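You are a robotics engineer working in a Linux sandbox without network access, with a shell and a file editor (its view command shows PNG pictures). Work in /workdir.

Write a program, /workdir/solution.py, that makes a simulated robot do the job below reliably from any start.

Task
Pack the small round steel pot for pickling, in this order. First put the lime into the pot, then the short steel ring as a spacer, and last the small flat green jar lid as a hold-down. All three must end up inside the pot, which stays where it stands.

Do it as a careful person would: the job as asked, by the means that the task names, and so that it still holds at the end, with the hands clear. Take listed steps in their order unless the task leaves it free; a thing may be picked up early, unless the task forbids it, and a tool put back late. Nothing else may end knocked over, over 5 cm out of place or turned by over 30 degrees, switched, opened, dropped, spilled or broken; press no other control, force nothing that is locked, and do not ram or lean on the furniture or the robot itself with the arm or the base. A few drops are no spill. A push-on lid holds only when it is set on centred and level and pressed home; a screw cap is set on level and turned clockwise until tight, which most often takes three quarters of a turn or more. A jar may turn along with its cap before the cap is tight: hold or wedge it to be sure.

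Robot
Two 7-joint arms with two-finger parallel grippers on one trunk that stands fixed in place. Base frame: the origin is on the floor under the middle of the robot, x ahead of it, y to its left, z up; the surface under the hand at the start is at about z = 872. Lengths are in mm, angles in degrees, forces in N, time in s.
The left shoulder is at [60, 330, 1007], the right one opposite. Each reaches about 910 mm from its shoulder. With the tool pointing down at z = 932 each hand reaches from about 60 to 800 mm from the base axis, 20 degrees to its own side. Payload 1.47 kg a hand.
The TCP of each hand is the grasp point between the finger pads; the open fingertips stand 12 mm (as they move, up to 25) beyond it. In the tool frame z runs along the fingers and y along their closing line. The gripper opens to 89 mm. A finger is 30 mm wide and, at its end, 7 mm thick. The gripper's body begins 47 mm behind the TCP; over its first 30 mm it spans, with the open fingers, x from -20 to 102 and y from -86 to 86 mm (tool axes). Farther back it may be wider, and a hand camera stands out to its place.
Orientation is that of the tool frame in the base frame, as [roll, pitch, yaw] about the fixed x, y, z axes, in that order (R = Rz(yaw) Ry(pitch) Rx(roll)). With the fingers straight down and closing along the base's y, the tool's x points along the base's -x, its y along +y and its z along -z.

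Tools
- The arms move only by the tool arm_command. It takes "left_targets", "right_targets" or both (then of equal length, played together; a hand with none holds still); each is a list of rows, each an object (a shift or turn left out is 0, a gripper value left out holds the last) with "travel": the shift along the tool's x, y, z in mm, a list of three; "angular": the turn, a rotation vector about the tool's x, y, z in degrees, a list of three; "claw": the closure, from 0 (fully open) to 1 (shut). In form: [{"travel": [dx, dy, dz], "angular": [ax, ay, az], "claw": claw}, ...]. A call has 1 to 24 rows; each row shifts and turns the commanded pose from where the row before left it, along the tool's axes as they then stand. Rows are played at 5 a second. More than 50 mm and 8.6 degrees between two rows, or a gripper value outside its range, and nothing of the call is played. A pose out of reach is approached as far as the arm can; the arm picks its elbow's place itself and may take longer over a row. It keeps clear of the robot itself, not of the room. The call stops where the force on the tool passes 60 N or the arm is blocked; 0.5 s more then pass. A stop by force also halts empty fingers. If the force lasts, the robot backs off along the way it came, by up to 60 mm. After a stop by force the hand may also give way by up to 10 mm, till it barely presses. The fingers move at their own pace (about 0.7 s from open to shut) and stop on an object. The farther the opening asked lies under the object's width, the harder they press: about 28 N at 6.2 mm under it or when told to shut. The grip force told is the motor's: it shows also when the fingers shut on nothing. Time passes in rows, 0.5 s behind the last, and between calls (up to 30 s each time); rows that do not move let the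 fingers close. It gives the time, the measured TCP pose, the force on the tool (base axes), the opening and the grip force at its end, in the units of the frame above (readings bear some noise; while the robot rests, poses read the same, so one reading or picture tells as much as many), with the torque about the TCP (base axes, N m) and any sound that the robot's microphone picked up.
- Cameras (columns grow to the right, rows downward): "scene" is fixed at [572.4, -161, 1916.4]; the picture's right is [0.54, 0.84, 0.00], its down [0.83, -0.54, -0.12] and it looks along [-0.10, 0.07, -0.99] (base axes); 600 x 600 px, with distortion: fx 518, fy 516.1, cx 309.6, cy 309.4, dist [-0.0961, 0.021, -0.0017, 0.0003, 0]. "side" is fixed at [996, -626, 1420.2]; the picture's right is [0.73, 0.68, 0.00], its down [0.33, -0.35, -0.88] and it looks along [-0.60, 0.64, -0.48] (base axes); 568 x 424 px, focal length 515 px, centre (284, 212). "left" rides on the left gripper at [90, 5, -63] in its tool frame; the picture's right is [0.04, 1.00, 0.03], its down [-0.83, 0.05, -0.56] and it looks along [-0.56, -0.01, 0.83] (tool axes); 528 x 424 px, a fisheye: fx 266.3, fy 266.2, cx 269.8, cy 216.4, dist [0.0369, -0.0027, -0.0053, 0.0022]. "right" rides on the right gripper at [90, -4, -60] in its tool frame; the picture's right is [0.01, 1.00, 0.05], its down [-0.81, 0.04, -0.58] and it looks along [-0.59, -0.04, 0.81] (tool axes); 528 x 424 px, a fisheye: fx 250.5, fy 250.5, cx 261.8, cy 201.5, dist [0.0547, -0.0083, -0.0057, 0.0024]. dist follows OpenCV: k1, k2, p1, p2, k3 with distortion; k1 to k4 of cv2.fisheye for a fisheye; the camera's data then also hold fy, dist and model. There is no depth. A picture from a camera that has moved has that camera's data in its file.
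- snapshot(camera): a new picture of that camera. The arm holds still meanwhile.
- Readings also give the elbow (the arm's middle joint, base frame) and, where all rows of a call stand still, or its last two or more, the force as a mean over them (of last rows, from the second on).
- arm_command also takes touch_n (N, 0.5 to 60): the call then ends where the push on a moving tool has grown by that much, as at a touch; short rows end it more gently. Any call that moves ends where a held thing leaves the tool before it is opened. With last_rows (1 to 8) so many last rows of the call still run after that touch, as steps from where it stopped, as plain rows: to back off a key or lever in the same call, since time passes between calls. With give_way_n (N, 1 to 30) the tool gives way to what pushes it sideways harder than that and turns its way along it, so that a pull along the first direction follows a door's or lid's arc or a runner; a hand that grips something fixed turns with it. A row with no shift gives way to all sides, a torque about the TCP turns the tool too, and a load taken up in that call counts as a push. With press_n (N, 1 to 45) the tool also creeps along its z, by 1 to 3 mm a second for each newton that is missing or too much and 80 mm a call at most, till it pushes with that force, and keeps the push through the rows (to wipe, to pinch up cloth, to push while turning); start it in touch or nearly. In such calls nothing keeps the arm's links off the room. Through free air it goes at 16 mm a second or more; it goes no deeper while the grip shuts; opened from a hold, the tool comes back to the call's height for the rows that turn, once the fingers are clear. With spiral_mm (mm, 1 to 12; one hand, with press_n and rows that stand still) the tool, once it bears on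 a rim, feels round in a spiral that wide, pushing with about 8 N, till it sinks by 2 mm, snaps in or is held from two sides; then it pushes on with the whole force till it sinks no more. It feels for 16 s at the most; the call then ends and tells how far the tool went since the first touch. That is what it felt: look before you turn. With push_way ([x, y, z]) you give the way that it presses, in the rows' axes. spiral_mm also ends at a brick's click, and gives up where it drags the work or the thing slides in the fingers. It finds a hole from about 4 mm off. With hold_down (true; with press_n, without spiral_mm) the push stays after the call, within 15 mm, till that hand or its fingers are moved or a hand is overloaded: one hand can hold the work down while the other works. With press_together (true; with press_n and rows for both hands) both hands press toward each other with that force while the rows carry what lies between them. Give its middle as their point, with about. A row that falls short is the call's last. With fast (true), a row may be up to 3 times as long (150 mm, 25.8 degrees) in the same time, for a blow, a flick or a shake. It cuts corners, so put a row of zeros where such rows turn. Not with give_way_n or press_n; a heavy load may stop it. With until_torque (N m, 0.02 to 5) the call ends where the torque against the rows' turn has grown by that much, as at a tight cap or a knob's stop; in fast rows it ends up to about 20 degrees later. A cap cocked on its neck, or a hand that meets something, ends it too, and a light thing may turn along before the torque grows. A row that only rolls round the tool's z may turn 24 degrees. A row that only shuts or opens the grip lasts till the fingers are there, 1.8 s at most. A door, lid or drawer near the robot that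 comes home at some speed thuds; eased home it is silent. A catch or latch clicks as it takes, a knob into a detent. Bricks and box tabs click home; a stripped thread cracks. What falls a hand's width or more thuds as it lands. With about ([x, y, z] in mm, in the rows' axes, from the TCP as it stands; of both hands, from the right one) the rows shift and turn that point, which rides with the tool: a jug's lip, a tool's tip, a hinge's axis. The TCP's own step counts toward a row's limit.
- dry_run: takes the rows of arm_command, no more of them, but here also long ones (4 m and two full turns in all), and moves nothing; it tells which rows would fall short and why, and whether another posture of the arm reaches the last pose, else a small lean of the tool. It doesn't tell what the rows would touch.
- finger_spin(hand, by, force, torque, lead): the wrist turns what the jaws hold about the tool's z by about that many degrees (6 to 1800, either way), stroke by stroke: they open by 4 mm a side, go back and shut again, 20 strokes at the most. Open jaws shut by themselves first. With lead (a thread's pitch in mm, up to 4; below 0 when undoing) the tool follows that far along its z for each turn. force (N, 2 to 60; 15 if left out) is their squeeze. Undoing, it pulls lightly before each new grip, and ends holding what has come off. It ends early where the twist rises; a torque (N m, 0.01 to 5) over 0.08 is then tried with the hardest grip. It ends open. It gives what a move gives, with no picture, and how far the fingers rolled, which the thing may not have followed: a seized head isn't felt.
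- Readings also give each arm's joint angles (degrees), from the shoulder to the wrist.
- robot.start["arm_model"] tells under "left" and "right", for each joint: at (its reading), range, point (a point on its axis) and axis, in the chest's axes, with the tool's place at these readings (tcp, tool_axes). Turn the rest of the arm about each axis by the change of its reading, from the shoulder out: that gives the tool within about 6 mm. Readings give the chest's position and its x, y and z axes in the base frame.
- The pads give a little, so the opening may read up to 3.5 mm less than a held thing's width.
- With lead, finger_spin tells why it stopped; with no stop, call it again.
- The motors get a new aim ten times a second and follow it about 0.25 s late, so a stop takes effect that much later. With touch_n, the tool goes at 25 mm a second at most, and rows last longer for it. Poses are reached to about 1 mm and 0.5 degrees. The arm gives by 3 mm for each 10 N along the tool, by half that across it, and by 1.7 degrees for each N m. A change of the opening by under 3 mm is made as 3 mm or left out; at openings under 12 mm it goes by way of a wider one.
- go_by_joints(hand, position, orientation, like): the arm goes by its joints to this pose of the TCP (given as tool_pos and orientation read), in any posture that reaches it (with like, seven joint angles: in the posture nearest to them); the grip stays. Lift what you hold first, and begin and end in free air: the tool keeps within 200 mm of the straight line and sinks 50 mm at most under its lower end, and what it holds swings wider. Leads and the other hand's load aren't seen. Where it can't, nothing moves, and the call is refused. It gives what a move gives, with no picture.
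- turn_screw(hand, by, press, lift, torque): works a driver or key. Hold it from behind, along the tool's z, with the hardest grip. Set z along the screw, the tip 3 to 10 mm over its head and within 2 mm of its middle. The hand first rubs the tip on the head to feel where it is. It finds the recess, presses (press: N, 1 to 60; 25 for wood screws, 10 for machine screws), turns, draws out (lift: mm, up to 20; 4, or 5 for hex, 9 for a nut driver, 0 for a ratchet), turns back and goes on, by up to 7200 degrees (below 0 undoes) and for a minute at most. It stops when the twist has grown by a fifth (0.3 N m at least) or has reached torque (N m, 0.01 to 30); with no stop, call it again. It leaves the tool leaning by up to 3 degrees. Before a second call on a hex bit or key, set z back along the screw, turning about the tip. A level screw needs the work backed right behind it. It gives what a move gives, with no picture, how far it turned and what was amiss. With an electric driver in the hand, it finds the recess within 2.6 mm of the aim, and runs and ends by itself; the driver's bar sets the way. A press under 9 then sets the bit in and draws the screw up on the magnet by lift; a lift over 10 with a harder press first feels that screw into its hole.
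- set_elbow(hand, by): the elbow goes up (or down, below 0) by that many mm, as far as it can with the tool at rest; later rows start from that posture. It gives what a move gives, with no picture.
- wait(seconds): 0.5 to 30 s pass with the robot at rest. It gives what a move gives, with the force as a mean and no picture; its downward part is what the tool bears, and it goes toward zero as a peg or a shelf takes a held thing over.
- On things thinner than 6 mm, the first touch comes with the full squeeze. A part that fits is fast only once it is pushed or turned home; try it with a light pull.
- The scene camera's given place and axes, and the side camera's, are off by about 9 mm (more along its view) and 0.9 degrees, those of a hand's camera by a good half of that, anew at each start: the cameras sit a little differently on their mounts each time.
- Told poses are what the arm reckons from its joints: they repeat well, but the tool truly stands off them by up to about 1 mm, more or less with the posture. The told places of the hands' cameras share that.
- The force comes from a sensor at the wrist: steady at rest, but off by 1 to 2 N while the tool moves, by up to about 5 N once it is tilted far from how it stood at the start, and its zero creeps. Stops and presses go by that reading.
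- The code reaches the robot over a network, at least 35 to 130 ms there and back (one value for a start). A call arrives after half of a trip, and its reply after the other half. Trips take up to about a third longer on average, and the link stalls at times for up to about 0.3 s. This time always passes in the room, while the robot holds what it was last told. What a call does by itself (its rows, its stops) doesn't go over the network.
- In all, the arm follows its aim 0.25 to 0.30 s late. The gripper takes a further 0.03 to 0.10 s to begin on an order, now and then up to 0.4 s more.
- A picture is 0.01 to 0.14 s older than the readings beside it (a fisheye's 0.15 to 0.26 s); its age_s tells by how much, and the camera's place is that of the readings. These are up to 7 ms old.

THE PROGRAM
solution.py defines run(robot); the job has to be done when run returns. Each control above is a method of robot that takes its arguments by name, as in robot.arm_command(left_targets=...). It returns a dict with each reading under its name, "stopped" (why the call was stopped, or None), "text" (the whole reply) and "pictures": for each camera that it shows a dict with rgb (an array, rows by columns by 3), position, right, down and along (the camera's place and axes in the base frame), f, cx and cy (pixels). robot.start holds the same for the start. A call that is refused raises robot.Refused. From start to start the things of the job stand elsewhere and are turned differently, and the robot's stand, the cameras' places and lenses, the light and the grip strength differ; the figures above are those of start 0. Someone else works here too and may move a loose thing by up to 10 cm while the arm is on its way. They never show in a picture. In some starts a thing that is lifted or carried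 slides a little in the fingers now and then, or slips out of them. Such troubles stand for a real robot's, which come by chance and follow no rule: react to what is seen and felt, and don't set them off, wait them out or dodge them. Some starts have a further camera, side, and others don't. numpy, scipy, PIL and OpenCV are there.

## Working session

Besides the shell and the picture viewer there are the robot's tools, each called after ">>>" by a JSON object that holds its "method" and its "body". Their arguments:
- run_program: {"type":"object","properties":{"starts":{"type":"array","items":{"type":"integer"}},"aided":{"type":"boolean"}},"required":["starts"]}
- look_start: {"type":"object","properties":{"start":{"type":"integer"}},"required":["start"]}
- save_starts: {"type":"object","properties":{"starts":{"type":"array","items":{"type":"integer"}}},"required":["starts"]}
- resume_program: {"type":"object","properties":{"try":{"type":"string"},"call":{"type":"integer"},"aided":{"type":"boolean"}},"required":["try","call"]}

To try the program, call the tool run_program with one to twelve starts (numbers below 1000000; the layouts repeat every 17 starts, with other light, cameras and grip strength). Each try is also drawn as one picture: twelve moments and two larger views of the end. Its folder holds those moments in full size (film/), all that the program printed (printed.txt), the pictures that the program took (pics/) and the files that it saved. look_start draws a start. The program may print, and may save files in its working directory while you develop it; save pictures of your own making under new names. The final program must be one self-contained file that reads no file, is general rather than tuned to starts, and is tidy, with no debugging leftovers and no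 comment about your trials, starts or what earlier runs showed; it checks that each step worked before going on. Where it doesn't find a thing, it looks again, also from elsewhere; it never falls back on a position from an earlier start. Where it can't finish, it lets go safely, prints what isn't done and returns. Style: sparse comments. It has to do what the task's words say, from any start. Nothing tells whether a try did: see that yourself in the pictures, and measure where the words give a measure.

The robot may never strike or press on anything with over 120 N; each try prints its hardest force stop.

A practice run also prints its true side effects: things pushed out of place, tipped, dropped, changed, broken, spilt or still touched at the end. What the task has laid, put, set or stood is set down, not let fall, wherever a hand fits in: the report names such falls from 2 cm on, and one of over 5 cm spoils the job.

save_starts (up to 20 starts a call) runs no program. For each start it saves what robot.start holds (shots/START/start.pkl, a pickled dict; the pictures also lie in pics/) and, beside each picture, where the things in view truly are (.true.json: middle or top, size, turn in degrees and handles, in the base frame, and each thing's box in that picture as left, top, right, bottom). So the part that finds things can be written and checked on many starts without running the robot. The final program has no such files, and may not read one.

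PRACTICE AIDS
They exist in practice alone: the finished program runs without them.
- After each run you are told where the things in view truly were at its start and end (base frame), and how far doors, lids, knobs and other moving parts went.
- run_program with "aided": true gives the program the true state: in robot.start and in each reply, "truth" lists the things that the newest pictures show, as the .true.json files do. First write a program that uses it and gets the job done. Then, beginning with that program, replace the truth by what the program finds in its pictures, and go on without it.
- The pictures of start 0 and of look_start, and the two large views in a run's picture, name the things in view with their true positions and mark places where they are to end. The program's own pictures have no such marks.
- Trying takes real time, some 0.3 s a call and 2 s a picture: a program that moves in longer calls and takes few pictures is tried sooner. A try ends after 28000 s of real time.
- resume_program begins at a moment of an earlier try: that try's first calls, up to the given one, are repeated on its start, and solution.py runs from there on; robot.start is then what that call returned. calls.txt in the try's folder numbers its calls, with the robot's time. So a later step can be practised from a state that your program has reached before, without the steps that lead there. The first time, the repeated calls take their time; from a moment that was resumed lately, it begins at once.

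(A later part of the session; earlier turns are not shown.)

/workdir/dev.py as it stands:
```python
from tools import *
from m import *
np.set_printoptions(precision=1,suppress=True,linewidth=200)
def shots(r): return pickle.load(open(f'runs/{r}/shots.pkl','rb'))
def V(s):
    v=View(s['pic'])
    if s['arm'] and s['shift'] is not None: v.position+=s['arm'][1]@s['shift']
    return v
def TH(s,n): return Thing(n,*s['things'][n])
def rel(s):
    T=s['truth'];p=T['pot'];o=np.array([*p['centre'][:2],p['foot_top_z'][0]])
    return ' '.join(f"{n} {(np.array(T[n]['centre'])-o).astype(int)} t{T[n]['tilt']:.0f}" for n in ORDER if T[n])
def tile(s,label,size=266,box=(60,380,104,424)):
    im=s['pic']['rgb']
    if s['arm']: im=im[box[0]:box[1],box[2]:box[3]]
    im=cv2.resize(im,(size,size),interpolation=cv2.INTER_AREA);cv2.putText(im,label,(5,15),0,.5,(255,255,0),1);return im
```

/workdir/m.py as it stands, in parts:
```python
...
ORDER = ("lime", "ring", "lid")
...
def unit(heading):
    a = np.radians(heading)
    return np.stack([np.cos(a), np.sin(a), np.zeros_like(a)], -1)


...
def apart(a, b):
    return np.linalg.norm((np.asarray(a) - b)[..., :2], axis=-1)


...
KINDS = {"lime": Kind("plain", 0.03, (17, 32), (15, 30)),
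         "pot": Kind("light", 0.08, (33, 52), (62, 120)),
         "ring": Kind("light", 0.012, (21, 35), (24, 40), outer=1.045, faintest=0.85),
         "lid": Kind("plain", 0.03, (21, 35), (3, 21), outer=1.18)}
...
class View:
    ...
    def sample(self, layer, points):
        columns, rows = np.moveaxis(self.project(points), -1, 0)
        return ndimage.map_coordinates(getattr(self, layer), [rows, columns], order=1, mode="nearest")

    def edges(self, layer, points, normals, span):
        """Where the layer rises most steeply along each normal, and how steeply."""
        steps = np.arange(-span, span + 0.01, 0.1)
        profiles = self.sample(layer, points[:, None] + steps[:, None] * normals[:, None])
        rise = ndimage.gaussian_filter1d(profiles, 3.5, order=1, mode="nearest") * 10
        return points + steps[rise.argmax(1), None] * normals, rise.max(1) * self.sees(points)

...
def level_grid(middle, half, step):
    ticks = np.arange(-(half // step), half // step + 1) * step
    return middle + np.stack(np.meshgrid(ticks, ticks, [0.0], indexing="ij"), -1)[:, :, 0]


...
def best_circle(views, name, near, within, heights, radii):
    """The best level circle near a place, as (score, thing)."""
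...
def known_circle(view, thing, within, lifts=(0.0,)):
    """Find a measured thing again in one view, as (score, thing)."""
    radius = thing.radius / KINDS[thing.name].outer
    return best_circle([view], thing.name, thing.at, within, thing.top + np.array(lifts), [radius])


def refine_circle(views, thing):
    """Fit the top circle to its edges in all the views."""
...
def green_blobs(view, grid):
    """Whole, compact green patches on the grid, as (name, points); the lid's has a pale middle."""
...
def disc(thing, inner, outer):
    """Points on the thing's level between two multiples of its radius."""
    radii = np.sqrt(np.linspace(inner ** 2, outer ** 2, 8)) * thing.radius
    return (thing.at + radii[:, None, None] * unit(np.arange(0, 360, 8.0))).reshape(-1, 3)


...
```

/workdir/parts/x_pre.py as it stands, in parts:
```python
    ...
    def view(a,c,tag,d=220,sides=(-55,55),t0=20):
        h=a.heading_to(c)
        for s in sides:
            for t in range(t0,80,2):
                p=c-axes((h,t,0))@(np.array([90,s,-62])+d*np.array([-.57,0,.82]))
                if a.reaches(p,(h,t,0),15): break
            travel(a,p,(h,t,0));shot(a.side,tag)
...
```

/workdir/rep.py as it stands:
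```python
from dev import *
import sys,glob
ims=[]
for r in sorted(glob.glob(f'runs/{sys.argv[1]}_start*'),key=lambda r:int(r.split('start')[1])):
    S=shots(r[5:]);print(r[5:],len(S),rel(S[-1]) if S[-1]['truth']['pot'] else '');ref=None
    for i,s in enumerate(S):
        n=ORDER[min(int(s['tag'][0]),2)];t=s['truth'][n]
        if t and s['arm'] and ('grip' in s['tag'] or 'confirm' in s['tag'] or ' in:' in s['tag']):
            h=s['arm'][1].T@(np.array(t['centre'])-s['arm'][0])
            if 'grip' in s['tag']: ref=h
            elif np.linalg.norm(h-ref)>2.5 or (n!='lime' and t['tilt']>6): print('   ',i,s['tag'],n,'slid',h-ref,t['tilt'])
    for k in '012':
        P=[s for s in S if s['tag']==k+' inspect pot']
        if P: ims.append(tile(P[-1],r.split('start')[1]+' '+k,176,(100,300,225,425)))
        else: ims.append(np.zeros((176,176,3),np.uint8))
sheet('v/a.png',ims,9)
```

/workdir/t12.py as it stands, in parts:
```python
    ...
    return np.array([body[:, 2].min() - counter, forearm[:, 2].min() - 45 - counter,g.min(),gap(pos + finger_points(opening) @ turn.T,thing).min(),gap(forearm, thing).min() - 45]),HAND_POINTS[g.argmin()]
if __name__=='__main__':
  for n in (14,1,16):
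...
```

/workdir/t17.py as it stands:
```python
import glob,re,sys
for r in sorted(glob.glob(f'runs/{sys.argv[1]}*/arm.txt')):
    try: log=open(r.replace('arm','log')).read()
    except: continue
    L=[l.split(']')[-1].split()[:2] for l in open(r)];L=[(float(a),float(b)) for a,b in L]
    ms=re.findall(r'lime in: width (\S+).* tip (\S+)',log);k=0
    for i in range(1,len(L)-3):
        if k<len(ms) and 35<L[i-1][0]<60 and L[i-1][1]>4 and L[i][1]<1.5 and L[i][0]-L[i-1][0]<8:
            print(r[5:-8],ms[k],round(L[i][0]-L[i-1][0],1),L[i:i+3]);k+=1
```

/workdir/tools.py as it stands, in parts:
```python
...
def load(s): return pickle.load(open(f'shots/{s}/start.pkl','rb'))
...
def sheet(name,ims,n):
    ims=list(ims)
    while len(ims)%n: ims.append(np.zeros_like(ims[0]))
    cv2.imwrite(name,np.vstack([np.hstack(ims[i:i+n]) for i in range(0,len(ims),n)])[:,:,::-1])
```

```bash
cd /workdir && for s in 137 116; do echo == $s; sed -n '/slide/,$p' runs/029_start$s/log.txt | cut -c1-120; done; for s in 133 152 167 184; do grep -h -E "slide|share (0.0|1.00)" runs/029_start$s/log.txt; done; python3 t17.py 029; python3 rep.py 029 >/dev/null
```

```text
== 137
29 slide [ 75.7  52.  -60. ] [ -36.2 -135.2    0. ]
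29 touch -0.3
30    share 0.00 [ -6.9  13.1 -25. ] [-1.5, -0.2, 6.9]
31    share 0.05 [ -6.   13.5 -25.1] [1.9, 3.9, 7.4]
32    share 0.30 [ -4.7  18.1 -25.4] [-1.2, 2.3, 6.5]
39 slide [ 53.3  23.  -60. ] [-23.3 -86.9   0. ]
39 touch -0.3
40    share 0.00 [ -7.4   0.3 -27.2] [-2.5, -0.8, 7.4]
41    share 0.08 [ -8.3   1.4 -27.2] [1.4, 3.5, 6.8]
42    share 0.30 [ -8.1   2.9 -27.2] [1.2, 3.5, 6.7]
43    share 0.65 [ -7.    7.9 -27.2] [1.4, 3.3, 6.1]
45 lid right turn -15 tilt 12 merit 11
46 touch 3.4
46 grip 60.9 17.0
48 held lid 0.97 [3.  1.  4.5]
48 lid in: width 60.9 squeeze 17.1 short 0.8 aside [-1.  1.] lime [-14.4   7.2  -0. ] tip -2.1 None
51 changed 0.71
== 116
27 slide [-33.  63. -15.] [-134.4  134.4    0. ]
27 touch -0.7
28    share 0.00 [ 13.  -35.7 -24.4] [0.3, -1.3, 8.6]
29    share 0.04 [ 16.2 -38.7 -24.5] [1.7, -1.5, 8.8]
34 slide [-27.9  58.  -15. ] [-134.4  134.4    0. ]
34 touch 0.1
35    share 0.00 [ 11.1 -33.1 -26.5] [1.5, -1.3, 7.2]
36    share 0.04 [ 15.5 -36.7 -26.4] [2.9, -1.4, 8.7]
41 slide [-22.9  54.  -15. ] [-134.4  134.4    0. ]
41 touch -0.1
42    share 0.00 [  9.4 -29.8 -26.7] [1.4, -1.1, 8.7]
43    share 0.04 [ 14.7 -35.1 -26.8] [4.3, -1.2, 8.6]
48 slide [-37.9  66.  -45. ] [-134.4  134.4    0. ]
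48 touch 0.4
49    share 0.00 [ 19.3 -32.3 -23.4] [3.5, -1.0, 9.8]
50    share 0.04 [ 23.7 -34.4 -23.6] [4.3, -2.0, 10.1]
27 slide [-33.2  64.  -15. ] [-116.7  116.7    0. ]
28    share 0.00 [ 10.8 -32.  -24.4] [-0.6, -1.4, 6.8]
29    share 0.04 [ 11.  -31.4 -24.5] [1.3, -1.9, 6.4]
32    share 1.00 [ 10.6 -30.5 -24. ] [1.6, -1.8, 6.0]
31 slide [39.8 54.5 30. ] [ -82.5 -142.9    0. ]
32    share 0.00 [ -0.3  23.  -25.2] [-2.3, -0.3, 7.4]
33    share 0.04 [  0.5  23.2 -25.2] [0.1, 1.1, 7.2]
36    share 1.00 [  1.8  23.9 -25.6] [0.6, 0.9, 6.7]
27 slide [-32.9  63.  -15. ] [-116.7  116.7    0. ]
28    share 0.00 [ 12.9 -33.3 -24.7] [-0.2, -0.1, 7.1]
29    share 0.04 [ 13.3 -33.5 -24.8] [1.7, -1.2, 6.6]
32    share 1.00 [ 13.2 -32.9 -24.3] [2.0, -1.1, 6.2]
27 slide [-33.  65. -15.] [-116.7  116.7    0. ]
28    share 0.00 [ 11.5 -34.8 -23.8] [0.4, 0.0, 7.6]
29    share 0.04 [ 11.  -34.7 -23.8] [1.8, -0.9, 7.1]
32    share 1.00 [ 10.9 -34.3 -23.7] [2.3, -1.2, 7.6]
029_start116 ('50.8', '31.1') 0.3 [(51.1, 0.1), (51.1, 0.2), (48.0, 0.0)]
029_start133 ('50.0', '31.3') 2.8 [(52.8, 0.0), (50.4, 0.0), (47.6, 0.1)]
029_start137 ('47.1', '6.6') 3.3 [(50.4, 0.0), (47.1, 0.0), (44.4, 0.0)]
029_start152 ('48.9', '36.5') 3.0 [(51.9, 0.1), (49.2, 0.1), (45.9, 0.1)]
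029_start167 ('50.8', '30.8') 0.0 [(50.8, 0.1), (50.8, 0.1), (50.8, 7.9)]
029_start184 ('51.5', '24.1') 2.6 [(54.1, 0.1), (52.0, 0.0), (48.8, 0.1)]
```

View /workdir/v/a.png

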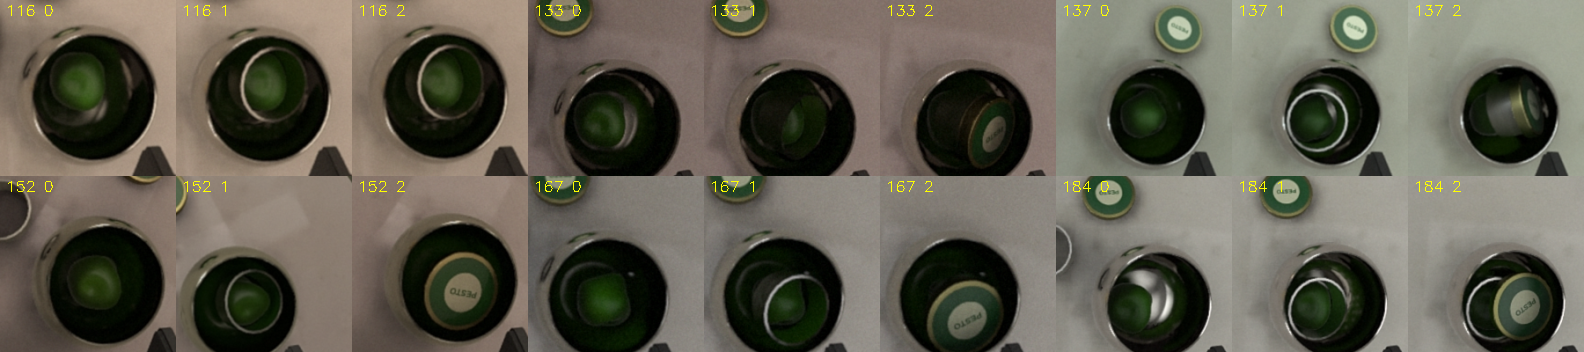

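>>> {"method": "run_program", "body": {"starts": [121,122,123,124,125,126,127,128,129,130,131,132]}}

```text
start 121: the program ran to its end; ended at 209 s after 118 calls; force stops 0; side effects: none; picture: runs/030_start121/film.png
truly, at the start (base frame, mm): lime middle [791.0, 84.0, 1005.0], turned -147.0 degrees; steel grease pot middle [595.0, 110.0, 1030.0], turned -92.0 degrees; biscuit ring middle [478.0, 224.0, 999.0], turned 112.0 degrees; jar lid middle [914.0, 148.0, 989.0], turned 78.0 degrees; dishwasher program dial middle [371.0, 257.0, 863.0], turned to 0.0 degrees (shut 0.0, open 240.0); dishwasher power button middle [374.0, 320.0, 856.0], slid to -0.0 (shut 0.0, open 2.0)
truly, at the end (base frame, mm): lime middle [594.0, 108.0, 1010.0], turned -119.0 degrees; steel grease pot middle [595.0, 113.0, 1030.0], turned -92.0 degrees; biscuit ring middle [595.0, 104.0, 1028.0], turned 142.0 degrees; jar lid middle [604.0, 97.0, 1049.0], turned 98.0 degrees; soap pump middle [523.0, 741.0, 1160.0], slid to -0.0 (shut 0.0, open 17.0)
truly, parts that move: dishwasher program dial turns from 0 (shut) to 240 (open) degrees: 0 at the start, 0 to 0 on the way, 0 at the end; dishwasher power button slides from 0 (shut) to 2 (open) mm: -0 at the start, -0 to -0 on the way, -0 at the end; soap pump slides from 0 (shut) to 17 (open) mm: -0 at the start, -0 to -0 on the way, -0 at the end; disposal button slides from 0 (shut) to 5 (open) mm: -0 at the start, -0 to -0 on the way, -0 at the end

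start 122: the program ran to its end; ended at 202 s after 115 calls; force stops 0; side effects: none; picture: runs/030_start122/film.png
truly, at the start (base frame, mm): lime middle [578.0, 32.0, 881.0], turned -50.0 degrees; steel grease pot middle [608.0, -97.0, 903.0], turned 90.0 degrees; biscuit ring middle [478.0, 167.0, 876.0], turned -176.0 degrees; jar lid middle [780.0, -37.0, 867.0], turned 75.0 degrees; soap pump middle [427.0, 481.0, 1016.0], slid to -0.0 (shut 0.0, open 15.0); hand soap dispenser middle [419.0, 487.0, 925.0], turned 76.0 degrees
truly, at the end (base frame, mm): lime middle [615.0, -101.0, 885.0], turned -163.0 degrees; steel grease pot middle [608.0, -98.0, 903.0], turned 91.0 degrees; biscuit ring middle [609.0, -104.0, 897.0], turned -145.0 degrees; jar lid middle [578.0, -87.0, 896.0], turned 68.0 degrees; soap pump middle [427.0, 481.0, 1016.0], slid to -0.0 (shut 0.0, open 15.0); hand soap dispenser middle [419.0, 487.0, 925.0], turned 76.0 degrees; waffle maker plug middle [376.0, 692.0, 941.0], turned 91.0 degrees
truly, parts that move: soap pump slides from 0 (shut) to 15 (open) mm: -0 at the start, -0 to -0 on the way, -0 at the end; disposal button slides from 0 (shut) to 5 (open) mm: -0 at the start, -0 to -0 on the way, -0 at the end; cutlery cabinet upper drawer slides from 0 (shut) to 421 (open) mm: 56.6 at the start, 56.6 to 56.6 on the way, 56.6 at the end; waffle maker lid turns from 0 (shut) to 100 (open) degrees: -0 at the start, -0 to -0 on the way, -0 at the end; salad spinner crank turns from 0 (shut) to 360 (open) degrees: 0 at the start, 0 to 0 on the way, 0 at the end

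start 123: the program ran to its end; ended at 264 s after 162 calls; force stops 0; side effects: none; picture: runs/030_start123/film.png
truly, at the start (base frame, mm): lime middle [472.0, -7.0, 891.0], turned 122.0 degrees; steel grease pot middle [543.0, -235.0, 912.0], turned -40.0 degrees; biscuit ring middle [545.0, -115.0, 885.0], turned 52.0 degrees; jar lid middle [696.0, -146.0, 876.0], turned 87.0 degrees; soap pump middle [498.0, 324.0, 1027.0], slid to -0.0 (shut 0.0, open 15.0); hand soap dispenser middle [496.0, 334.0, 935.0], turned 30.0 degrees; batter jug middle [646.0, 318.0, 929.0], turned 46.0 degrees
truly, at the end (base frame, mm): lime middle [540.0, -220.0, 894.0], turned 165.0 degrees; steel grease pot middle [543.0, -234.0, 912.0], turned -40.0 degrees; biscuit ring middle [537.0, -228.0, 910.0], turned 10.0 degrees; jar lid middle [538.0, -251.0, 921.0], turned 88.0 degrees; soap pump middle [498.0, 324.0, 1027.0], slid to -0.0 (shut 0.0, open 15.0); waffle maker plug middle [382.0, 622.0, 951.0], turned 85.0 degrees; hand soap dispenser middle [496.0, 334.0, 935.0], turned 30.0 degrees; waffle maker cord middle [454.0, 592.0, 882.0]; waffle maker lid middle [628.0, 494.0, 957.0], turned to -0.0 degrees (shut 0.0, open 100.0)
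truly, parts that move: soap pump slides from 0 (shut) to 15 (open) mm: -0 at the start, -0 to -0 on the way, -0 at the end; waffle maker lid turns from 0 (shut) to 100 (open) degrees: -0 at the start, -0 to -0 on the way, -0 at the end; disposal button slides from 0 (shut) to 5 (open) mm: -0 at the start, -0 to -0 on the way, -0 at the end; salad spinner crank turns from 0 (shut) to 360 (open) degrees: 0 at the start, 0 to 0 on the way, 0 at the end; salad spinner basket turns from 0 (shut) to 360 (open) degrees: -0 at the start, -0 to -0 on the way, -0 at the end
Setback: the lid is no longer where it was seen
Setback: the lid slipped out

start 124: the program ran to its end; ended at 347 s after 196 calls; force stops 0; side effects: none; picture: runs/030_start124/film.png
truly, at the start (base frame, mm): lime middle [382.0, -119.0, 906.0], turned 147.0 degrees; steel grease pot middle [574.0, -69.0, 928.0], turned 129.0 degrees; biscuit ring middle [430.0, 57.0, 900.0], turned 90.0 degrees; jar lid middle [800.0, -109.0, 891.0], turned 105.0 degrees; soap pump middle [415.0, 364.0, 1046.0], slid to -0.0 (shut 0.0, open 16.0); hand soap dispenser middle [406.0, 358.0, 951.0], turned 141.0 degrees
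truly, at the end (base frame, mm): lime middle [575.0, -77.0, 910.0], turned 143.0 degrees; steel grease pot middle [573.0, -68.0, 928.0], turned 129.0 degrees; biscuit ring middle [575.0, -78.0, 927.0], turned 54.0 degrees; jar lid middle [800.0, -109.0, 891.0], turned 105.0 degrees; soap pump middle [415.0, 364.0, 1046.0], slid to -0.0 (shut 0.0, open 16.0); hand soap dispenser middle [406.0, 358.0, 951.0], turned 141.0 degrees; waffle maker plug middle [325.0, 618.0, 968.0], turned 96.0 degrees; waffle maker cord middle [404.0, 603.0, 898.0]; waffle maker lid middle [600.0, 541.0, 975.0], turned to -0.0 degrees (shut 0.0, open 100.0)
truly, parts that move: soap pump slides from 0 (shut) to 16 (open) mm: -0 at the start, -0 to -0 on the way, -0 at the end; waffle maker lid turns from 0 (shut) to 100 (open) degrees: -0 at the start, -0 to -0 on the way, -0 at the end; disposal button slides from 0 (shut) to 5 (open) mm: -0 at the start, -0 to -0 on the way, -0 at the end
Setback: the lid was not found
Setback: the lid was not found
Setback: the lid was not found
Setback: the lid was not found
Setback: the lid was not found
Setback: the lid was not found
Not in the pot: lid

start 125: the program ran to its end; ended at 199 s after 115 calls; force stops 0; side effects: none; picture: runs/030_start125/film.png
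truly, at the start (base frame, mm): lime middle [465.0, -259.0, 885.0], turned 99.0 degrees; steel grease pot middle [612.0, -39.0, 907.0], turned 73.0 degrees; biscuit ring middle [286.0, 153.0, 879.0], turned 66.0 degrees; jar lid middle [728.0, -54.0, 870.0], turned 77.0 degrees; soap pump middle [419.0, 405.0, 1020.0], slid to -0.0 (shut 0.0, open 15.0); hand soap dispenser middle [409.0, 409.0, 929.0], turned 89.0 degrees
truly, at the end (base frame, mm): lime middle [595.0, -27.0, 893.0], turned -76.0 degrees; steel grease pot middle [610.0, -38.0, 907.0], turned 72.0 degrees; biscuit ring middle [605.0, -31.0, 899.0], turned 70.0 degrees; jar lid middle [625.0, -46.0, 899.0], turned 86.0 degrees; soap pump middle [419.0, 405.0, 1020.0], slid to -0.0 (shut 0.0, open 15.0); hand soap dispenser middle [409.0, 409.0, 929.0], turned 89.0 degrees; waffle maker plug middle [327.0, 664.0, 945.0], turned 93.0 degrees
truly, parts that move: soap pump slides from 0 (shut) to 15 (open) mm: -0 at the start, -0 to -0 on the way, -0 at the end; disposal button slides from 0 (shut) to 5 (open) mm: -0 at the start, -0 to -0 on the way, -0 at the end

start 126: the program ran to its end; ended at 210 s after 117 calls; force stops 0; side effects: none; picture: runs/030_start126/film.png
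truly, at the start (base frame, mm): lime middle [582.0, -302.0, 999.0], turned 93.0 degrees; steel grease pot middle [608.0, -67.0, 1024.0], turned -36.0 degrees; biscuit ring middle [481.0, 119.0, 993.0], turned 135.0 degrees; jar lid middle [924.0, -149.0, 983.0], turned 93.0 degrees; dishwasher program dial middle [409.0, 42.0, 856.0], turned to 0.0 degrees (shut 0.0, open 240.0)
truly, at the end (base frame, mm): lime middle [591.0, -59.0, 1004.0], turned -177.0 degrees; steel grease pot middle [608.0, -67.0, 1024.0], turned -36.0 degrees; biscuit ring middle [591.0, -65.0, 1022.0], turned 169.0 degrees; jar lid middle [608.0, -87.0, 1038.0], turned 82.0 degrees; soap pump middle [610.0, 406.0, 1155.0], slid to -0.0 (shut 0.0, open 17.0); hand soap dispenser middle [598.0, 405.0, 1050.0], turned 113.0 degrees
truly, parts that move: dishwasher program dial turns from 0 (shut) to 240 (open) degrees: 0 at the start, 0 to 0 on the way, 0 at the end; soap pump slides from 0 (shut) to 17 (open) mm: -0 at the start, -0 to -0 on the way, -0 at the end; dishwasher start button slides from 0 (shut) to 2 (open) mm: -0 at the start, -0 to -0 on the way, -0 at the end; disposal button slides from 0 (shut) to 5 (open) mm: -0 at the start, -0 to -0 on the way, -0 at the end

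start 127: the program ran to its end; ended at 302 s after 172 calls; force stops 0; side effects: none; picture: runs/030_start127/film.png
truly, at the start (base frame, mm): lime middle [731.0, -193.0, 910.0], turned 37.0 degrees; steel grease pot middle [565.0, 65.0, 933.0], turned 92.0 degrees; biscuit ring middle [691.0, 163.0, 905.0], turned -3.0 degrees; jar lid middle [811.0, 6.0, 895.0], turned 88.0 degrees; soap pump middle [481.0, 501.0, 1050.0], slid to -0.0 (shut 0.0, open 15.0); hand soap dispenser middle [474.0, 510.0, 955.0], turned 57.0 degrees
truly, at the end (base frame, mm): lime middle [557.0, 56.0, 914.0], turned 29.0 degrees; steel grease pot middle [564.0, 65.0, 933.0], turned 92.0 degrees; biscuit ring middle [558.0, 58.0, 930.0], turned -6.0 degrees; jar lid middle [572.0, 80.0, 947.0], turned 87.0 degrees; soap pump middle [481.0, 501.0, 1050.0], slid to -0.0 (shut 0.0, open 15.0); hand soap dispenser middle [474.0, 510.0, 955.0], turned 57.0 degrees; waffle maker plug middle [360.0, 713.0, 972.0], turned 95.0 degrees
truly, parts that move: soap pump slides from 0 (shut) to 15 (open) mm: -0 at the start, -0 to -0 on the way, -0 at the end; disposal button slides from 0 (shut) to 5 (open) mm: -0 at the start, -0 to -0 on the way, -0 at the end; kitchen tap spout turns from -75 (shut) to 12 (open) degrees: 0 at the start, 0 to 0 on the way, 0 at the end; salad spinner crank turns from 0 (shut) to 360 (open) degrees: 0 at the start, 0 to 0 on the way, 0 at the end; salad spinner basket turns from 0 (shut) to 360 (open) degrees: -0 at the start, -0 to -0 on the way, -0 at the end; waffle maker lid turns from 0 (shut) to 100 (open) degrees: -0 at the start, -0 to -0 on the way, -0 at the end
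Setback: the ring is no longer where it was seen
Setback: the ring is no longer where it was seen
Setback: the ring is no longer where it was seen

start 128: the program ran to its end; ended at 190 s after 115 calls; force stops 0; side effects: none; picture: runs/030_start128/film.png
truly, at the start (base frame, mm): lime middle [458.0, -312.0, 992.0], turned -137.0 degrees; steel grease pot middle [799.0, -66.0, 1016.0], turned 71.0 degrees; biscuit ring middle [685.0, -18.0, 985.0], turned 178.0 degrees; jar lid middle [936.0, -243.0, 975.0], turned 92.0 degrees; soap pump middle [632.0, 232.0, 1146.0], slid to -0.0 (shut 0.0, open 17.0); hand soap dispenser middle [620.0, 235.0, 1041.0], turned 97.0 degrees; dishwasher program dial middle [403.0, -129.0, 849.0], turned to 0.0 degrees (shut 0.0, open 240.0); dishwasher power button middle [409.0, -67.0, 843.0], slid to -0.0 (shut 0.0, open 2.0)
truly, at the end (base frame, mm): lime middle [805.0, -67.0, 996.0], turned -165.0 degrees; steel grease pot middle [798.0, -65.0, 1016.0], turned 70.0 degrees; biscuit ring middle [805.0, -74.0, 1014.0], turned 163.0 degrees; jar lid middle [798.0, -84.0, 1034.0], turned 106.0 degrees; waffle maker plug middle [454.0, 555.0, 1060.0], turned 94.0 degrees; soap pump middle [632.0, 232.0, 1146.0], slid to -0.0 (shut 0.0, open 17.0); waffle maker cord middle [540.0, 534.0, 982.0]
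truly, parts that move: soap pump slides from 0 (shut) to 17 (open) mm: -0 at the start, -0 to -0 on the way, -0 at the end; dishwasher program dial turns from 0 (shut) to 240 (open) degrees: 0 at the start, 0 to 0 on the way, 0 at the end; dishwasher power button slides from 0 (shut) to 2 (open) mm: -0 at the start, -0 to -0 on the way, -0 at the end; disposal button slides from 0 (shut) to 5 (open) mm: -0 at the start, -0 to -0 on the way, -0 at the end

start 129: the program ran to its end; ended at 204 s after 120 calls; force stops 0; side effects: none; picture: runs/030_start129/film.png
truly, at the start (base frame, mm): lime middle [318.0, -172.0, 880.0], turned 121.0 degrees; steel grease pot middle [571.0, -58.0, 902.0], turned 21.0 degrees; biscuit ring middle [398.0, 167.0, 875.0], turned -138.0 degrees; jar lid middle [739.0, 4.0, 866.0], turned 89.0 degrees; soap pump middle [445.0, 514.0, 1016.0], slid to -0.0 (shut 0.0, open 15.0); hand soap dispenser middle [435.0, 510.0, 924.0], turned 130.0 degrees
truly, at the end (base frame, mm): lime middle [568.0, -46.0, 884.0], turned -168.0 degrees; steel grease pot middle [571.0, -60.0, 902.0], turned 23.0 degrees; biscuit ring middle [565.0, -52.0, 900.0], turned -168.0 degrees; jar lid middle [568.0, -77.0, 912.0], turned 51.0 degrees; soap pump middle [445.0, 514.0, 1016.0], slid to -0.0 (shut 0.0, open 15.0); hand soap dispenser middle [435.0, 510.0, 924.0], turned 130.0 degrees; waffle maker plug middle [333.0, 728.0, 941.0], turned 92.0 degrees
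truly, parts that move: soap pump slides from 0 (shut) to 15 (open) mm: -0 at the start, -0 to -0 on the way, -0 at the end; disposal button slides from 0 (shut) to 5 (open) mm: -0 at the start, -0 to -0 on the way, -0 at the end; salad spinner basket turns from 0 (shut) to 360 (open) degrees: -0 at the start, -0 to -0 on the way, -0 at the end

start 130: the program ran to its end; ended at 193 s after 114 calls; force stops 0; side effects: none; picture: runs/030_start130/film.png
truly, at the start (base frame, mm): lime middle [554.0, 46.0, 875.0], turned 83.0 degrees; steel grease pot middle [579.0, -61.0, 897.0], turned -90.0 degrees; biscuit ring middle [418.0, 112.0, 870.0], turned 47.0 degrees; jar lid middle [847.0, 0.0, 861.0], turned 88.0 degrees
truly, at the end (base frame, mm): lime middle [583.0, -73.0, 879.0], turned -8.0 degrees; steel grease pot middle [578.0, -58.0, 897.0], turned -89.0 degrees; biscuit ring middle [585.0, -65.0, 894.0], turned 19.0 degrees; jar lid middle [573.0, -42.0, 906.0], turned 72.0 degrees; soap pump middle [634.0, 554.0, 1009.0], slid to -0.0 (shut 0.0, open 15.0)
truly, parts that move: soap pump slides from 0 (shut) to 15 (open) mm: -0 at the start, -0 to -0 on the way, -0 at the end; dishwasher start button slides from 0 (shut) to 2 (open) mm: -0 at the start, -0 to -0 on the way, -0 at the end; disposal button slides from 0 (shut) to 5 (open) mm: -0 at the start, -0 to -0 on the way, -0 at the end; dishwasher door turns from 0 (shut) to 88 (open) degrees: -0 at the start, -0 to -0 on the way, -0 at the end

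start 131: the program ran to its end; ended at 201 s after 121 calls; force stops 0; side effects: none; picture: runs/030_start131/film.png
truly, at the start (base frame, mm): lime middle [613.0, -164.0, 867.0], turned -30.0 degrees; steel grease pot middle [721.0, -145.0, 889.0], turned -101.0 degrees; biscuit ring middle [680.0, 86.0, 862.0], turned -28.0 degrees; jar lid middle [847.0, -16.0, 853.0], turned 87.0 degrees
truly, at the end (base frame, mm): lime middle [722.0, -135.0, 871.0], turned 22.0 degrees; steel grease pot middle [721.0, -145.0, 889.0], turned -100.0 degrees; biscuit ring middle [723.0, -132.0, 896.0], turned -35.0 degrees; jar lid middle [720.0, -144.0, 915.0], turned 78.0 degrees; soap pump middle [674.0, 462.0, 1002.0], slid to -0.0 (shut 0.0, open 15.0)
truly, parts that move: soap pump slides from 0 (shut) to 15 (open) mm: -0 at the start, -0 to -0 on the way, -0 at the end; disposal button slides from 0 (shut) to 5 (open) mm: -0 at the start, -0 to -0 on the way, -0 at the end; tap lever turns from 0 (shut) to 48 (open) degrees: -0 at the start, -0 to -0 on the way, -0 at the end; tap temperature dial turns from 0 (shut) to 80 (open) degrees: 0 at the start, 0 to 0 on the way, 0 at the end; kitchen tap spout turns from -75 (shut) to 12 (open) degrees: 0 at the start, 0 to 0 on the way, 0 at the end; dishwasher program dial turns from 0 (shut) to 240 (open) degrees: 0 at the start, 0 to 0 on the way, 0 at the end; salad spinner crank turns from 0 (shut) to 360 (open) degrees: -0 at the start, -0 to -0 on the way, -0 at the end; salad spinner basket turns from 0 (shut) to 360 (open) degrees: -0 at the start, -0 to -0 on the way, -0 at the end

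start 132: the program ran to its end; ended at 230 s after 125 calls; force stops 0; side effects: none; picture: runs/030_start132/film.png
truly, at the start (base frame, mm): lime middle [294.0, 21.0, 906.0], turned -123.0 degrees; steel grease pot middle [593.0, -21.0, 928.0], turned 75.0 degrees; biscuit ring middle [646.0, 145.0, 900.0], turned 41.0 degrees; jar lid middle [747.0, -61.0, 891.0], turned 83.0 degrees; soap pump middle [408.0, 491.0, 1045.0], slid to -0.0 (shut 0.0, open 15.0); hand soap dispenser middle [400.0, 484.0, 951.0], turned 149.0 degrees
truly, at the end (base frame, mm): lime middle [586.0, -22.0, 910.0], turned -74.0 degrees; steel grease pot middle [594.0, -21.0, 928.0], turned 75.0 degrees; biscuit ring middle [587.0, -30.0, 919.0], turned 111.0 degrees; jar lid middle [592.0, -41.0, 935.0], turned 88.0 degrees; soap pump middle [408.0, 491.0, 1045.0], slid to -0.0 (shut 0.0, open 15.0); hand soap dispenser middle [400.0, 484.0, 951.0], turned 149.0 degrees; waffle maker plug middle [343.0, 694.0, 968.0], turned 91.0 degrees
truly, parts that move: soap pump slides from 0 (shut) to 15 (open) mm: -0 at the start, -0 to -0 on the way, -0 at the end; disposal button slides from 0 (shut) to 5 (open) mm: -0 at the start, -0 to -0 on the way, -0 at the end; dishwasher program dial turns from 0 (shut) to 240 (open) degrees: 0 at the start, 0 to 0 on the way, 0 at the end; salad spinner crank turns from 0 (shut) to 360 (open) degrees: -0 at the start, -0 to -0 on the way, -0 at the end; salad spinner basket turns from 0 (shut) to 360 (open) degrees: 0 at the start, 0 to 0 on the way, 0 at the end; waffle maker lid turns from 0 (shut) to 100 (open) degrees: -0 at the start, -0 to -0 on the way, -0 at the end
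```

```bash
cd /workdir && sed -n '/lid /,$p' runs/030_start123/log.txt | cut -c1-100; grep ring runs/030_start127/log.txt | cut -c1-100; cat > t19.py <<'E'
from dev import *
S=shots('030_start124');ims=[]
I=[i for i,s in enumerate(S) if s['tag'][0]=='2'];print([(i,S[i]['tag'][2:],S[i]['cam']) for i in I[:12]]);print(S[I[3]]['things'],S[I[3]]['counter'])
for i in I[:8]:
    if i!=I[1]: ims.append(tile(S[i],f'124 {i}',266,(0,424,52,476)))
S=shots('030_start127')
for i,s in enumerate(S):
    if s['tag']=='1 hover':
        t=TH(s,'ring');print(i,t.at,t.radius,known_circle(V(s),t,5)[0],known_circle(V(s),t,30));ims.append(tile(s,f'127 {i}',266,(0,424,52,476)))
S=shots('030_start123')
for i,s in enumerate(S):
    if s['tag'][0]=='2' and s['tag'][2:6] in('hove','grip'): ims.append(tile(s,f'123 {i}'+s['tag'],266,(0,424,52,476)))
sheet('v/a.png',ims[:15],5)
E
python3 t19.py
```

```text
27 lid right turn 0 tilt 0 merit 19
33 lid right turn 5 tilt 0 merit 16
34 touch -0.1
34 grip 60.0 20.2
37 changed 0.01
40 lid right turn 10 tilt 0 merit 13
41 touch 0.2
41 grip 60.4 19.8
43 held lid 0.97 [3. 1. 3.]
43 lid in: width 60.4 squeeze 20.4 short 0.6 aside [0. 1.] lime [-4.8  7.2 -0. ] tip -1.9 None
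46 changed 0.51
22 ring left turn 0 tilt 0 merit 27
28 ring left turn -10 tilt 0 merit 26
34 ring left turn 10 tilt 0 merit 26
40 ring left turn -20 tilt 0 merit 26
43 ring in: width 8.0 squeeze 27.9 short 3.6 aside [-7. -7.] lime [-7.2 -7.2 -0. ] tip 36.9 touch
[(24, 'survey', 'scene'), (25, 'inspect lid', 'right'), (26, 'inspect lid', 'right'), (27, 'survey', 'scene'), (28, 'overviews', 'side'), (29, 'overviews', 'left'), (30, 'overviews', 'right'), (31, 'overviews', 'right'), (32, 'survey', 'scene'), (33, 'inspect pot', 'right'), (34, 'inspect pot', 'right'), (35, 'inspect lid', 'right')]
{'pot': (array([573. , -68.9, 973. ]), np.float64(40.089224441738594)), 'lid': (array([ 798. , -106. ,  895.7]), np.float64(29.5))} 883.7210069062962
22 [690.9 162.6 918.8] 27.13163628647339 0.49932194 (np.float32(0.8419665), Thing(name='ring', at=array([711.9, 163.6, 918.8]), radius=np.float64(27.13163628647339), outline=None, lime_offset=None, margin=0.0))
28 [690.9 162.7 918.6] 27.113729169848785 0.49910003 (np.float32(0.83440065), Thing(name='ring', at=array([710.9, 161.7, 918.6]), radius=np.float64(27.113729169848785), outline=None, lime_offset=None, margin=0.0))
34 [691.  162.8 919.8] 27.04932998511365 0.49712372 (np.float32(0.85117733), Thing(name='ring', at=array([711. , 167.8, 919.8]), radius=np.float64(27.04932998511365), outline=None, lime_offset=None, margin=0.0))
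40 [691.  162.6 919.3] 27.044692307010095 0.5140271 (np.float32(0.845949), Thing(name='ring', at=array([711. , 157.6, 919.3]), radius=np.float64(27.044692307010095), outline=None, lime_offset=None, margin=0.0))
```

View /workdir/v/a.png

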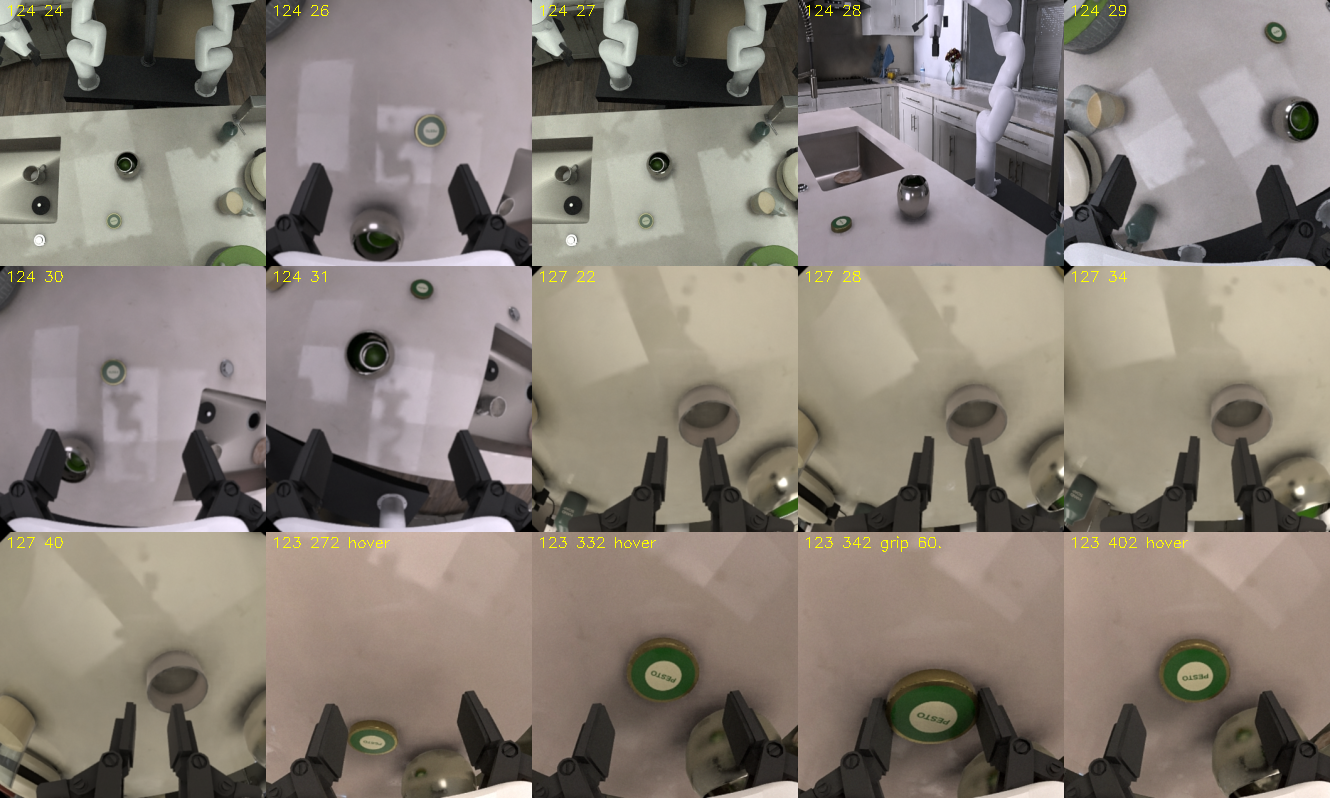

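```bash
cd /workdir && cat > t20.py <<'E'
from dev import *
import glob,collections
from multiprocessing import Pool
def one(r):
    S=shots(r);o=[]
    for i,s in enumerate(S):
        tag=s['tag'][2:];n=ORDER[min(int(s['tag'][0]),2)]
        try:
            if tag.startswith('inspect') and S[i-1]['tag']==s['tag'] and tag[8:]!='lime' and S[min(i+1,len(S)-1)]['tag']!=s['tag']:
                k=tag[8:];kind=KINDS[k];near=S[min(i+1,len(S)-1)]['things'][k][0]
                if s['shift'] is None: continue
                a=(s['counter']+np.arange(*kind.heights,3),np.arange(*kind.radii));vs=[V(S[i-1]),V(s)]
                o.append((tag,best_circle(vs,k,near,8,*a)[0],r,i))
                if i<30: o.append((tag+' OFF',-best_circle(vs,k,near+[0,75,0],50,*a)[0],r,i))
            if tag=='hover' and n!='lime':
                t=TH(s,n);o.append(('hover '+n,known_circle(V(s),t,5)[0],r,i))
                o.append(('hover OFF '+n,-max(known_circle(V(s),replace(t,at=t.at+d*unit(h)),5)[0] for h in range(0,360,45) for d in (15,40)),r,i))
            if tag=='put_in': o.append(('putin pot',known_circle(V(s),TH(s,'pot'),5)[0],r,i))
        except KeyError: pass
    return o
if __name__=='__main__':
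    R=[r[5:-10] for r in sorted(glob.glob('runs/*/shots.pkl')) if r[5:8]>='017']
    D=collections.defaultdict(list)
    for o in Pool().map(one,R):
        for t,*x in o: D[t].append(x)
    for t,x in sorted(D.items()):
        x.sort();print(t,len(x),'med %.2f'%x[len(x)//2][0],' '.join(f'{s:.2f}:{r[:3]}/{r[9:]}/{i}' for s,r,i in x[:8]))
E
nproc; time python3 t20.py
```

```text
2
hover OFF lid 78 med -0.12 -0.77:028/150/35 -0.41:029/133/34 -0.28:022/116/39 -0.26:022/116/50 -0.25:029/152/38 -0.25:020/116/71 -0.24:020/116/38 -0.24:022/116/33
hover OFF ring 56 med -0.77 -0.93:020/117/20 -0.92:017/105/18 -0.90:017/110/22 -0.89:022/110/22 -0.85:017/103/18 -0.84:030/130/18 -0.84:022/113/20 -0.84:017/112/20
hover lid 78 med 0.94 0.01:030/123/27 0.02:017/114/27 0.04:022/118/34 0.05:017/115/31 0.13:028/150/35 0.88:017/109/27 0.89:030/126/27 0.89:022/116/67
hover ring 56 med 0.78 0.50:030/127/34 0.50:030/127/28 0.50:030/127/22 0.51:030/127/40 0.65:018/111/18 0.65:017/111/18 0.68:022/111/18 0.69:027/16/20
inspect lid 129 med 0.90 0.01:020/118/33 0.01:020/116/40 0.01:020/116/84 0.01:020/118/44 0.01:022/116/52 0.02:022/116/41 0.02:020/116/51 0.02:020/116/62
inspect lid OFF 40 med -0.11 -0.18:017/103/29 -0.14:029/167/26 -0.13:017/104/26 -0.13:017/109/26 -0.12:029/184/26 -0.12:030/126/26 -0.12:022/111/26 -0.12:029/133/26
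inspect pot 174 med 0.99 0.91:030/122/23 0.93:017/103/23 0.93:017/115/28 0.94:028/150/23 0.94:017/115/34 0.94:028/150/38 0.94:022/108/28 0.94:030/131/26
inspect pot OFF 123 med -0.18 -0.37:020/118/28 -0.36:020/118/25 -0.34:027/16/14 -0.30:029/152/14 -0.28:029/116/14 -0.27:022/116/14 -0.27:020/116/14 -0.25:030/123/14
inspect ring 56 med 0.99 0.91:030/121/17 0.96:017/114/17 0.97:030/128/17 0.98:027/1/17 0.98:030/130/17 0.98:030/132/19 0.98:020/111/17 0.98:017/111/17
inspect ring OFF 54 med -0.37 -0.47:022/108/19 -0.44:030/121/17 -0.43:020/111/17 -0.43:017/111/17 -0.43:018/111/17 -0.43:022/111/17 -0.43:022/118/19 -0.42:020/118/19
putin pot 152 med 0.98 0.80:017/109/29 0.82:020/118/50 0.89:030/126/29 0.90:017/104/29 0.92:022/113/33 0.92:017/115/13 0.93:017/104/20 0.93:017/114/35
real	4m29.232s
user	8m36.972s
sys	0m3.506s
```

```bash
cd /workdir && cat > t21.py <<'E'
from dev import *
import glob,os
if not os.path.exists('v/hov.pkl'):
    H=[]
    for r in [r[5:-10] for r in sorted(glob.glob('runs/*/shots.pkl')) if r[5:8]>='017']:
        H+=[(r,s) for s in shots(r) if s['tag'] in('1 hover','0 hover')]
    pickle.dump(H,open('v/hov.pkl','wb'))
H=pickle.load(open('v/hov.pkl','rb'))
def share(view, ring, counter,th):
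    normals = unit(np.arange(0, 360, 6.0))
    outline = ring.at + ring.radius * normals
    outline[normals @ (view.position - ring.at) > ring.radius, 2] = counter
    return np.mean(view.edges("light", outline, normals, 4)[1] > th)
np.set_printoptions(precision=2)
for th in (.03,.05,.08):
    on=[];off=[];far=[]
    for r,s in H:
        if s['tag'][0]!='1': continue
        t=TH(s,'ring');v=V(s);on.append(share(v,t,s['counter'],th))
        off.append(max(share(v,replace(t,at=t.at+d*unit(h)),s['counter'],th) for h in range(0,360,45) for d in (15,25)))
        far.append(max(share(v,replace(t,at=t.at+d*unit(h)),s['counter'],th) for h in range(0,360,45) for d in (40,)))
    print(th,np.sort(on)[:6],np.percentile(off,[50,90,100]),np.percentile(far,[50,90,100]))
d=[]
for r,s in H:
    if s['tag'][0]=='0':
        t=TH(s,'lime');v=V(s);b=green_blobs(v, level_grid(t.at, 60, 1.0));p=disc(t,0,.8)
        d.append((min([apart(p.mean(0), t.at) for _, p in b],default=99),np.percentile(v.sample('green',p),10),np.median(v.sample('green',p)+v.sample('yellow',p))))
d=np.sort(d,0);print(d[-4:,0],d[:4,1],d[:4,2])
S=shots('030_start124');s=S[26];kind=KINDS['lid'];vs=[V(S[25]),V(s)]
a=best_circle(vs,'lid',s['things']['lid'][0],60,s['counter']+np.arange(*kind.heights,3),np.arange(*kind.radii));print(a[0],refine_circle(vs,a[1]))
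for i in (24,25,26,30): 
    v=V(S[i]);t=known_circle(v,a[1],30);print(i,t[0],np.median(v.sample("green", disc(t[1], 0.55, 0.75))))
E
python3 t21.py
```

```text
0.03 [0.78 0.78 0.82 0.83 0.83 0.83] [0.82 0.98 1.  ] [0.67 0.96 0.98]
0.05 [0.67 0.68 0.7  0.7  0.72 0.73] [0.62 0.79 0.88] [0.49 0.76 0.9 ]
0.08 [0.47 0.55 0.57 0.58 0.62 0.65] [0.53 0.63 0.68] [0.31 0.49 0.75]
[3.84 3.85 4.79 6.67] [0.25 0.28 0.29 0.3 ] [0.55 0.61 0.68 0.68]
0.7885854 Thing(name='lid', at=array([ 799.75, -109.1 ,  898.39]), radius=np.float64(30.111313813726504), outline=None, lime_offset=None, margin=0.0)
24 0.6509728 0.13393801
25 0.8473587 0.25093508
26 0.72981215 0.1525588
30 0.7123611 0.16156942
```

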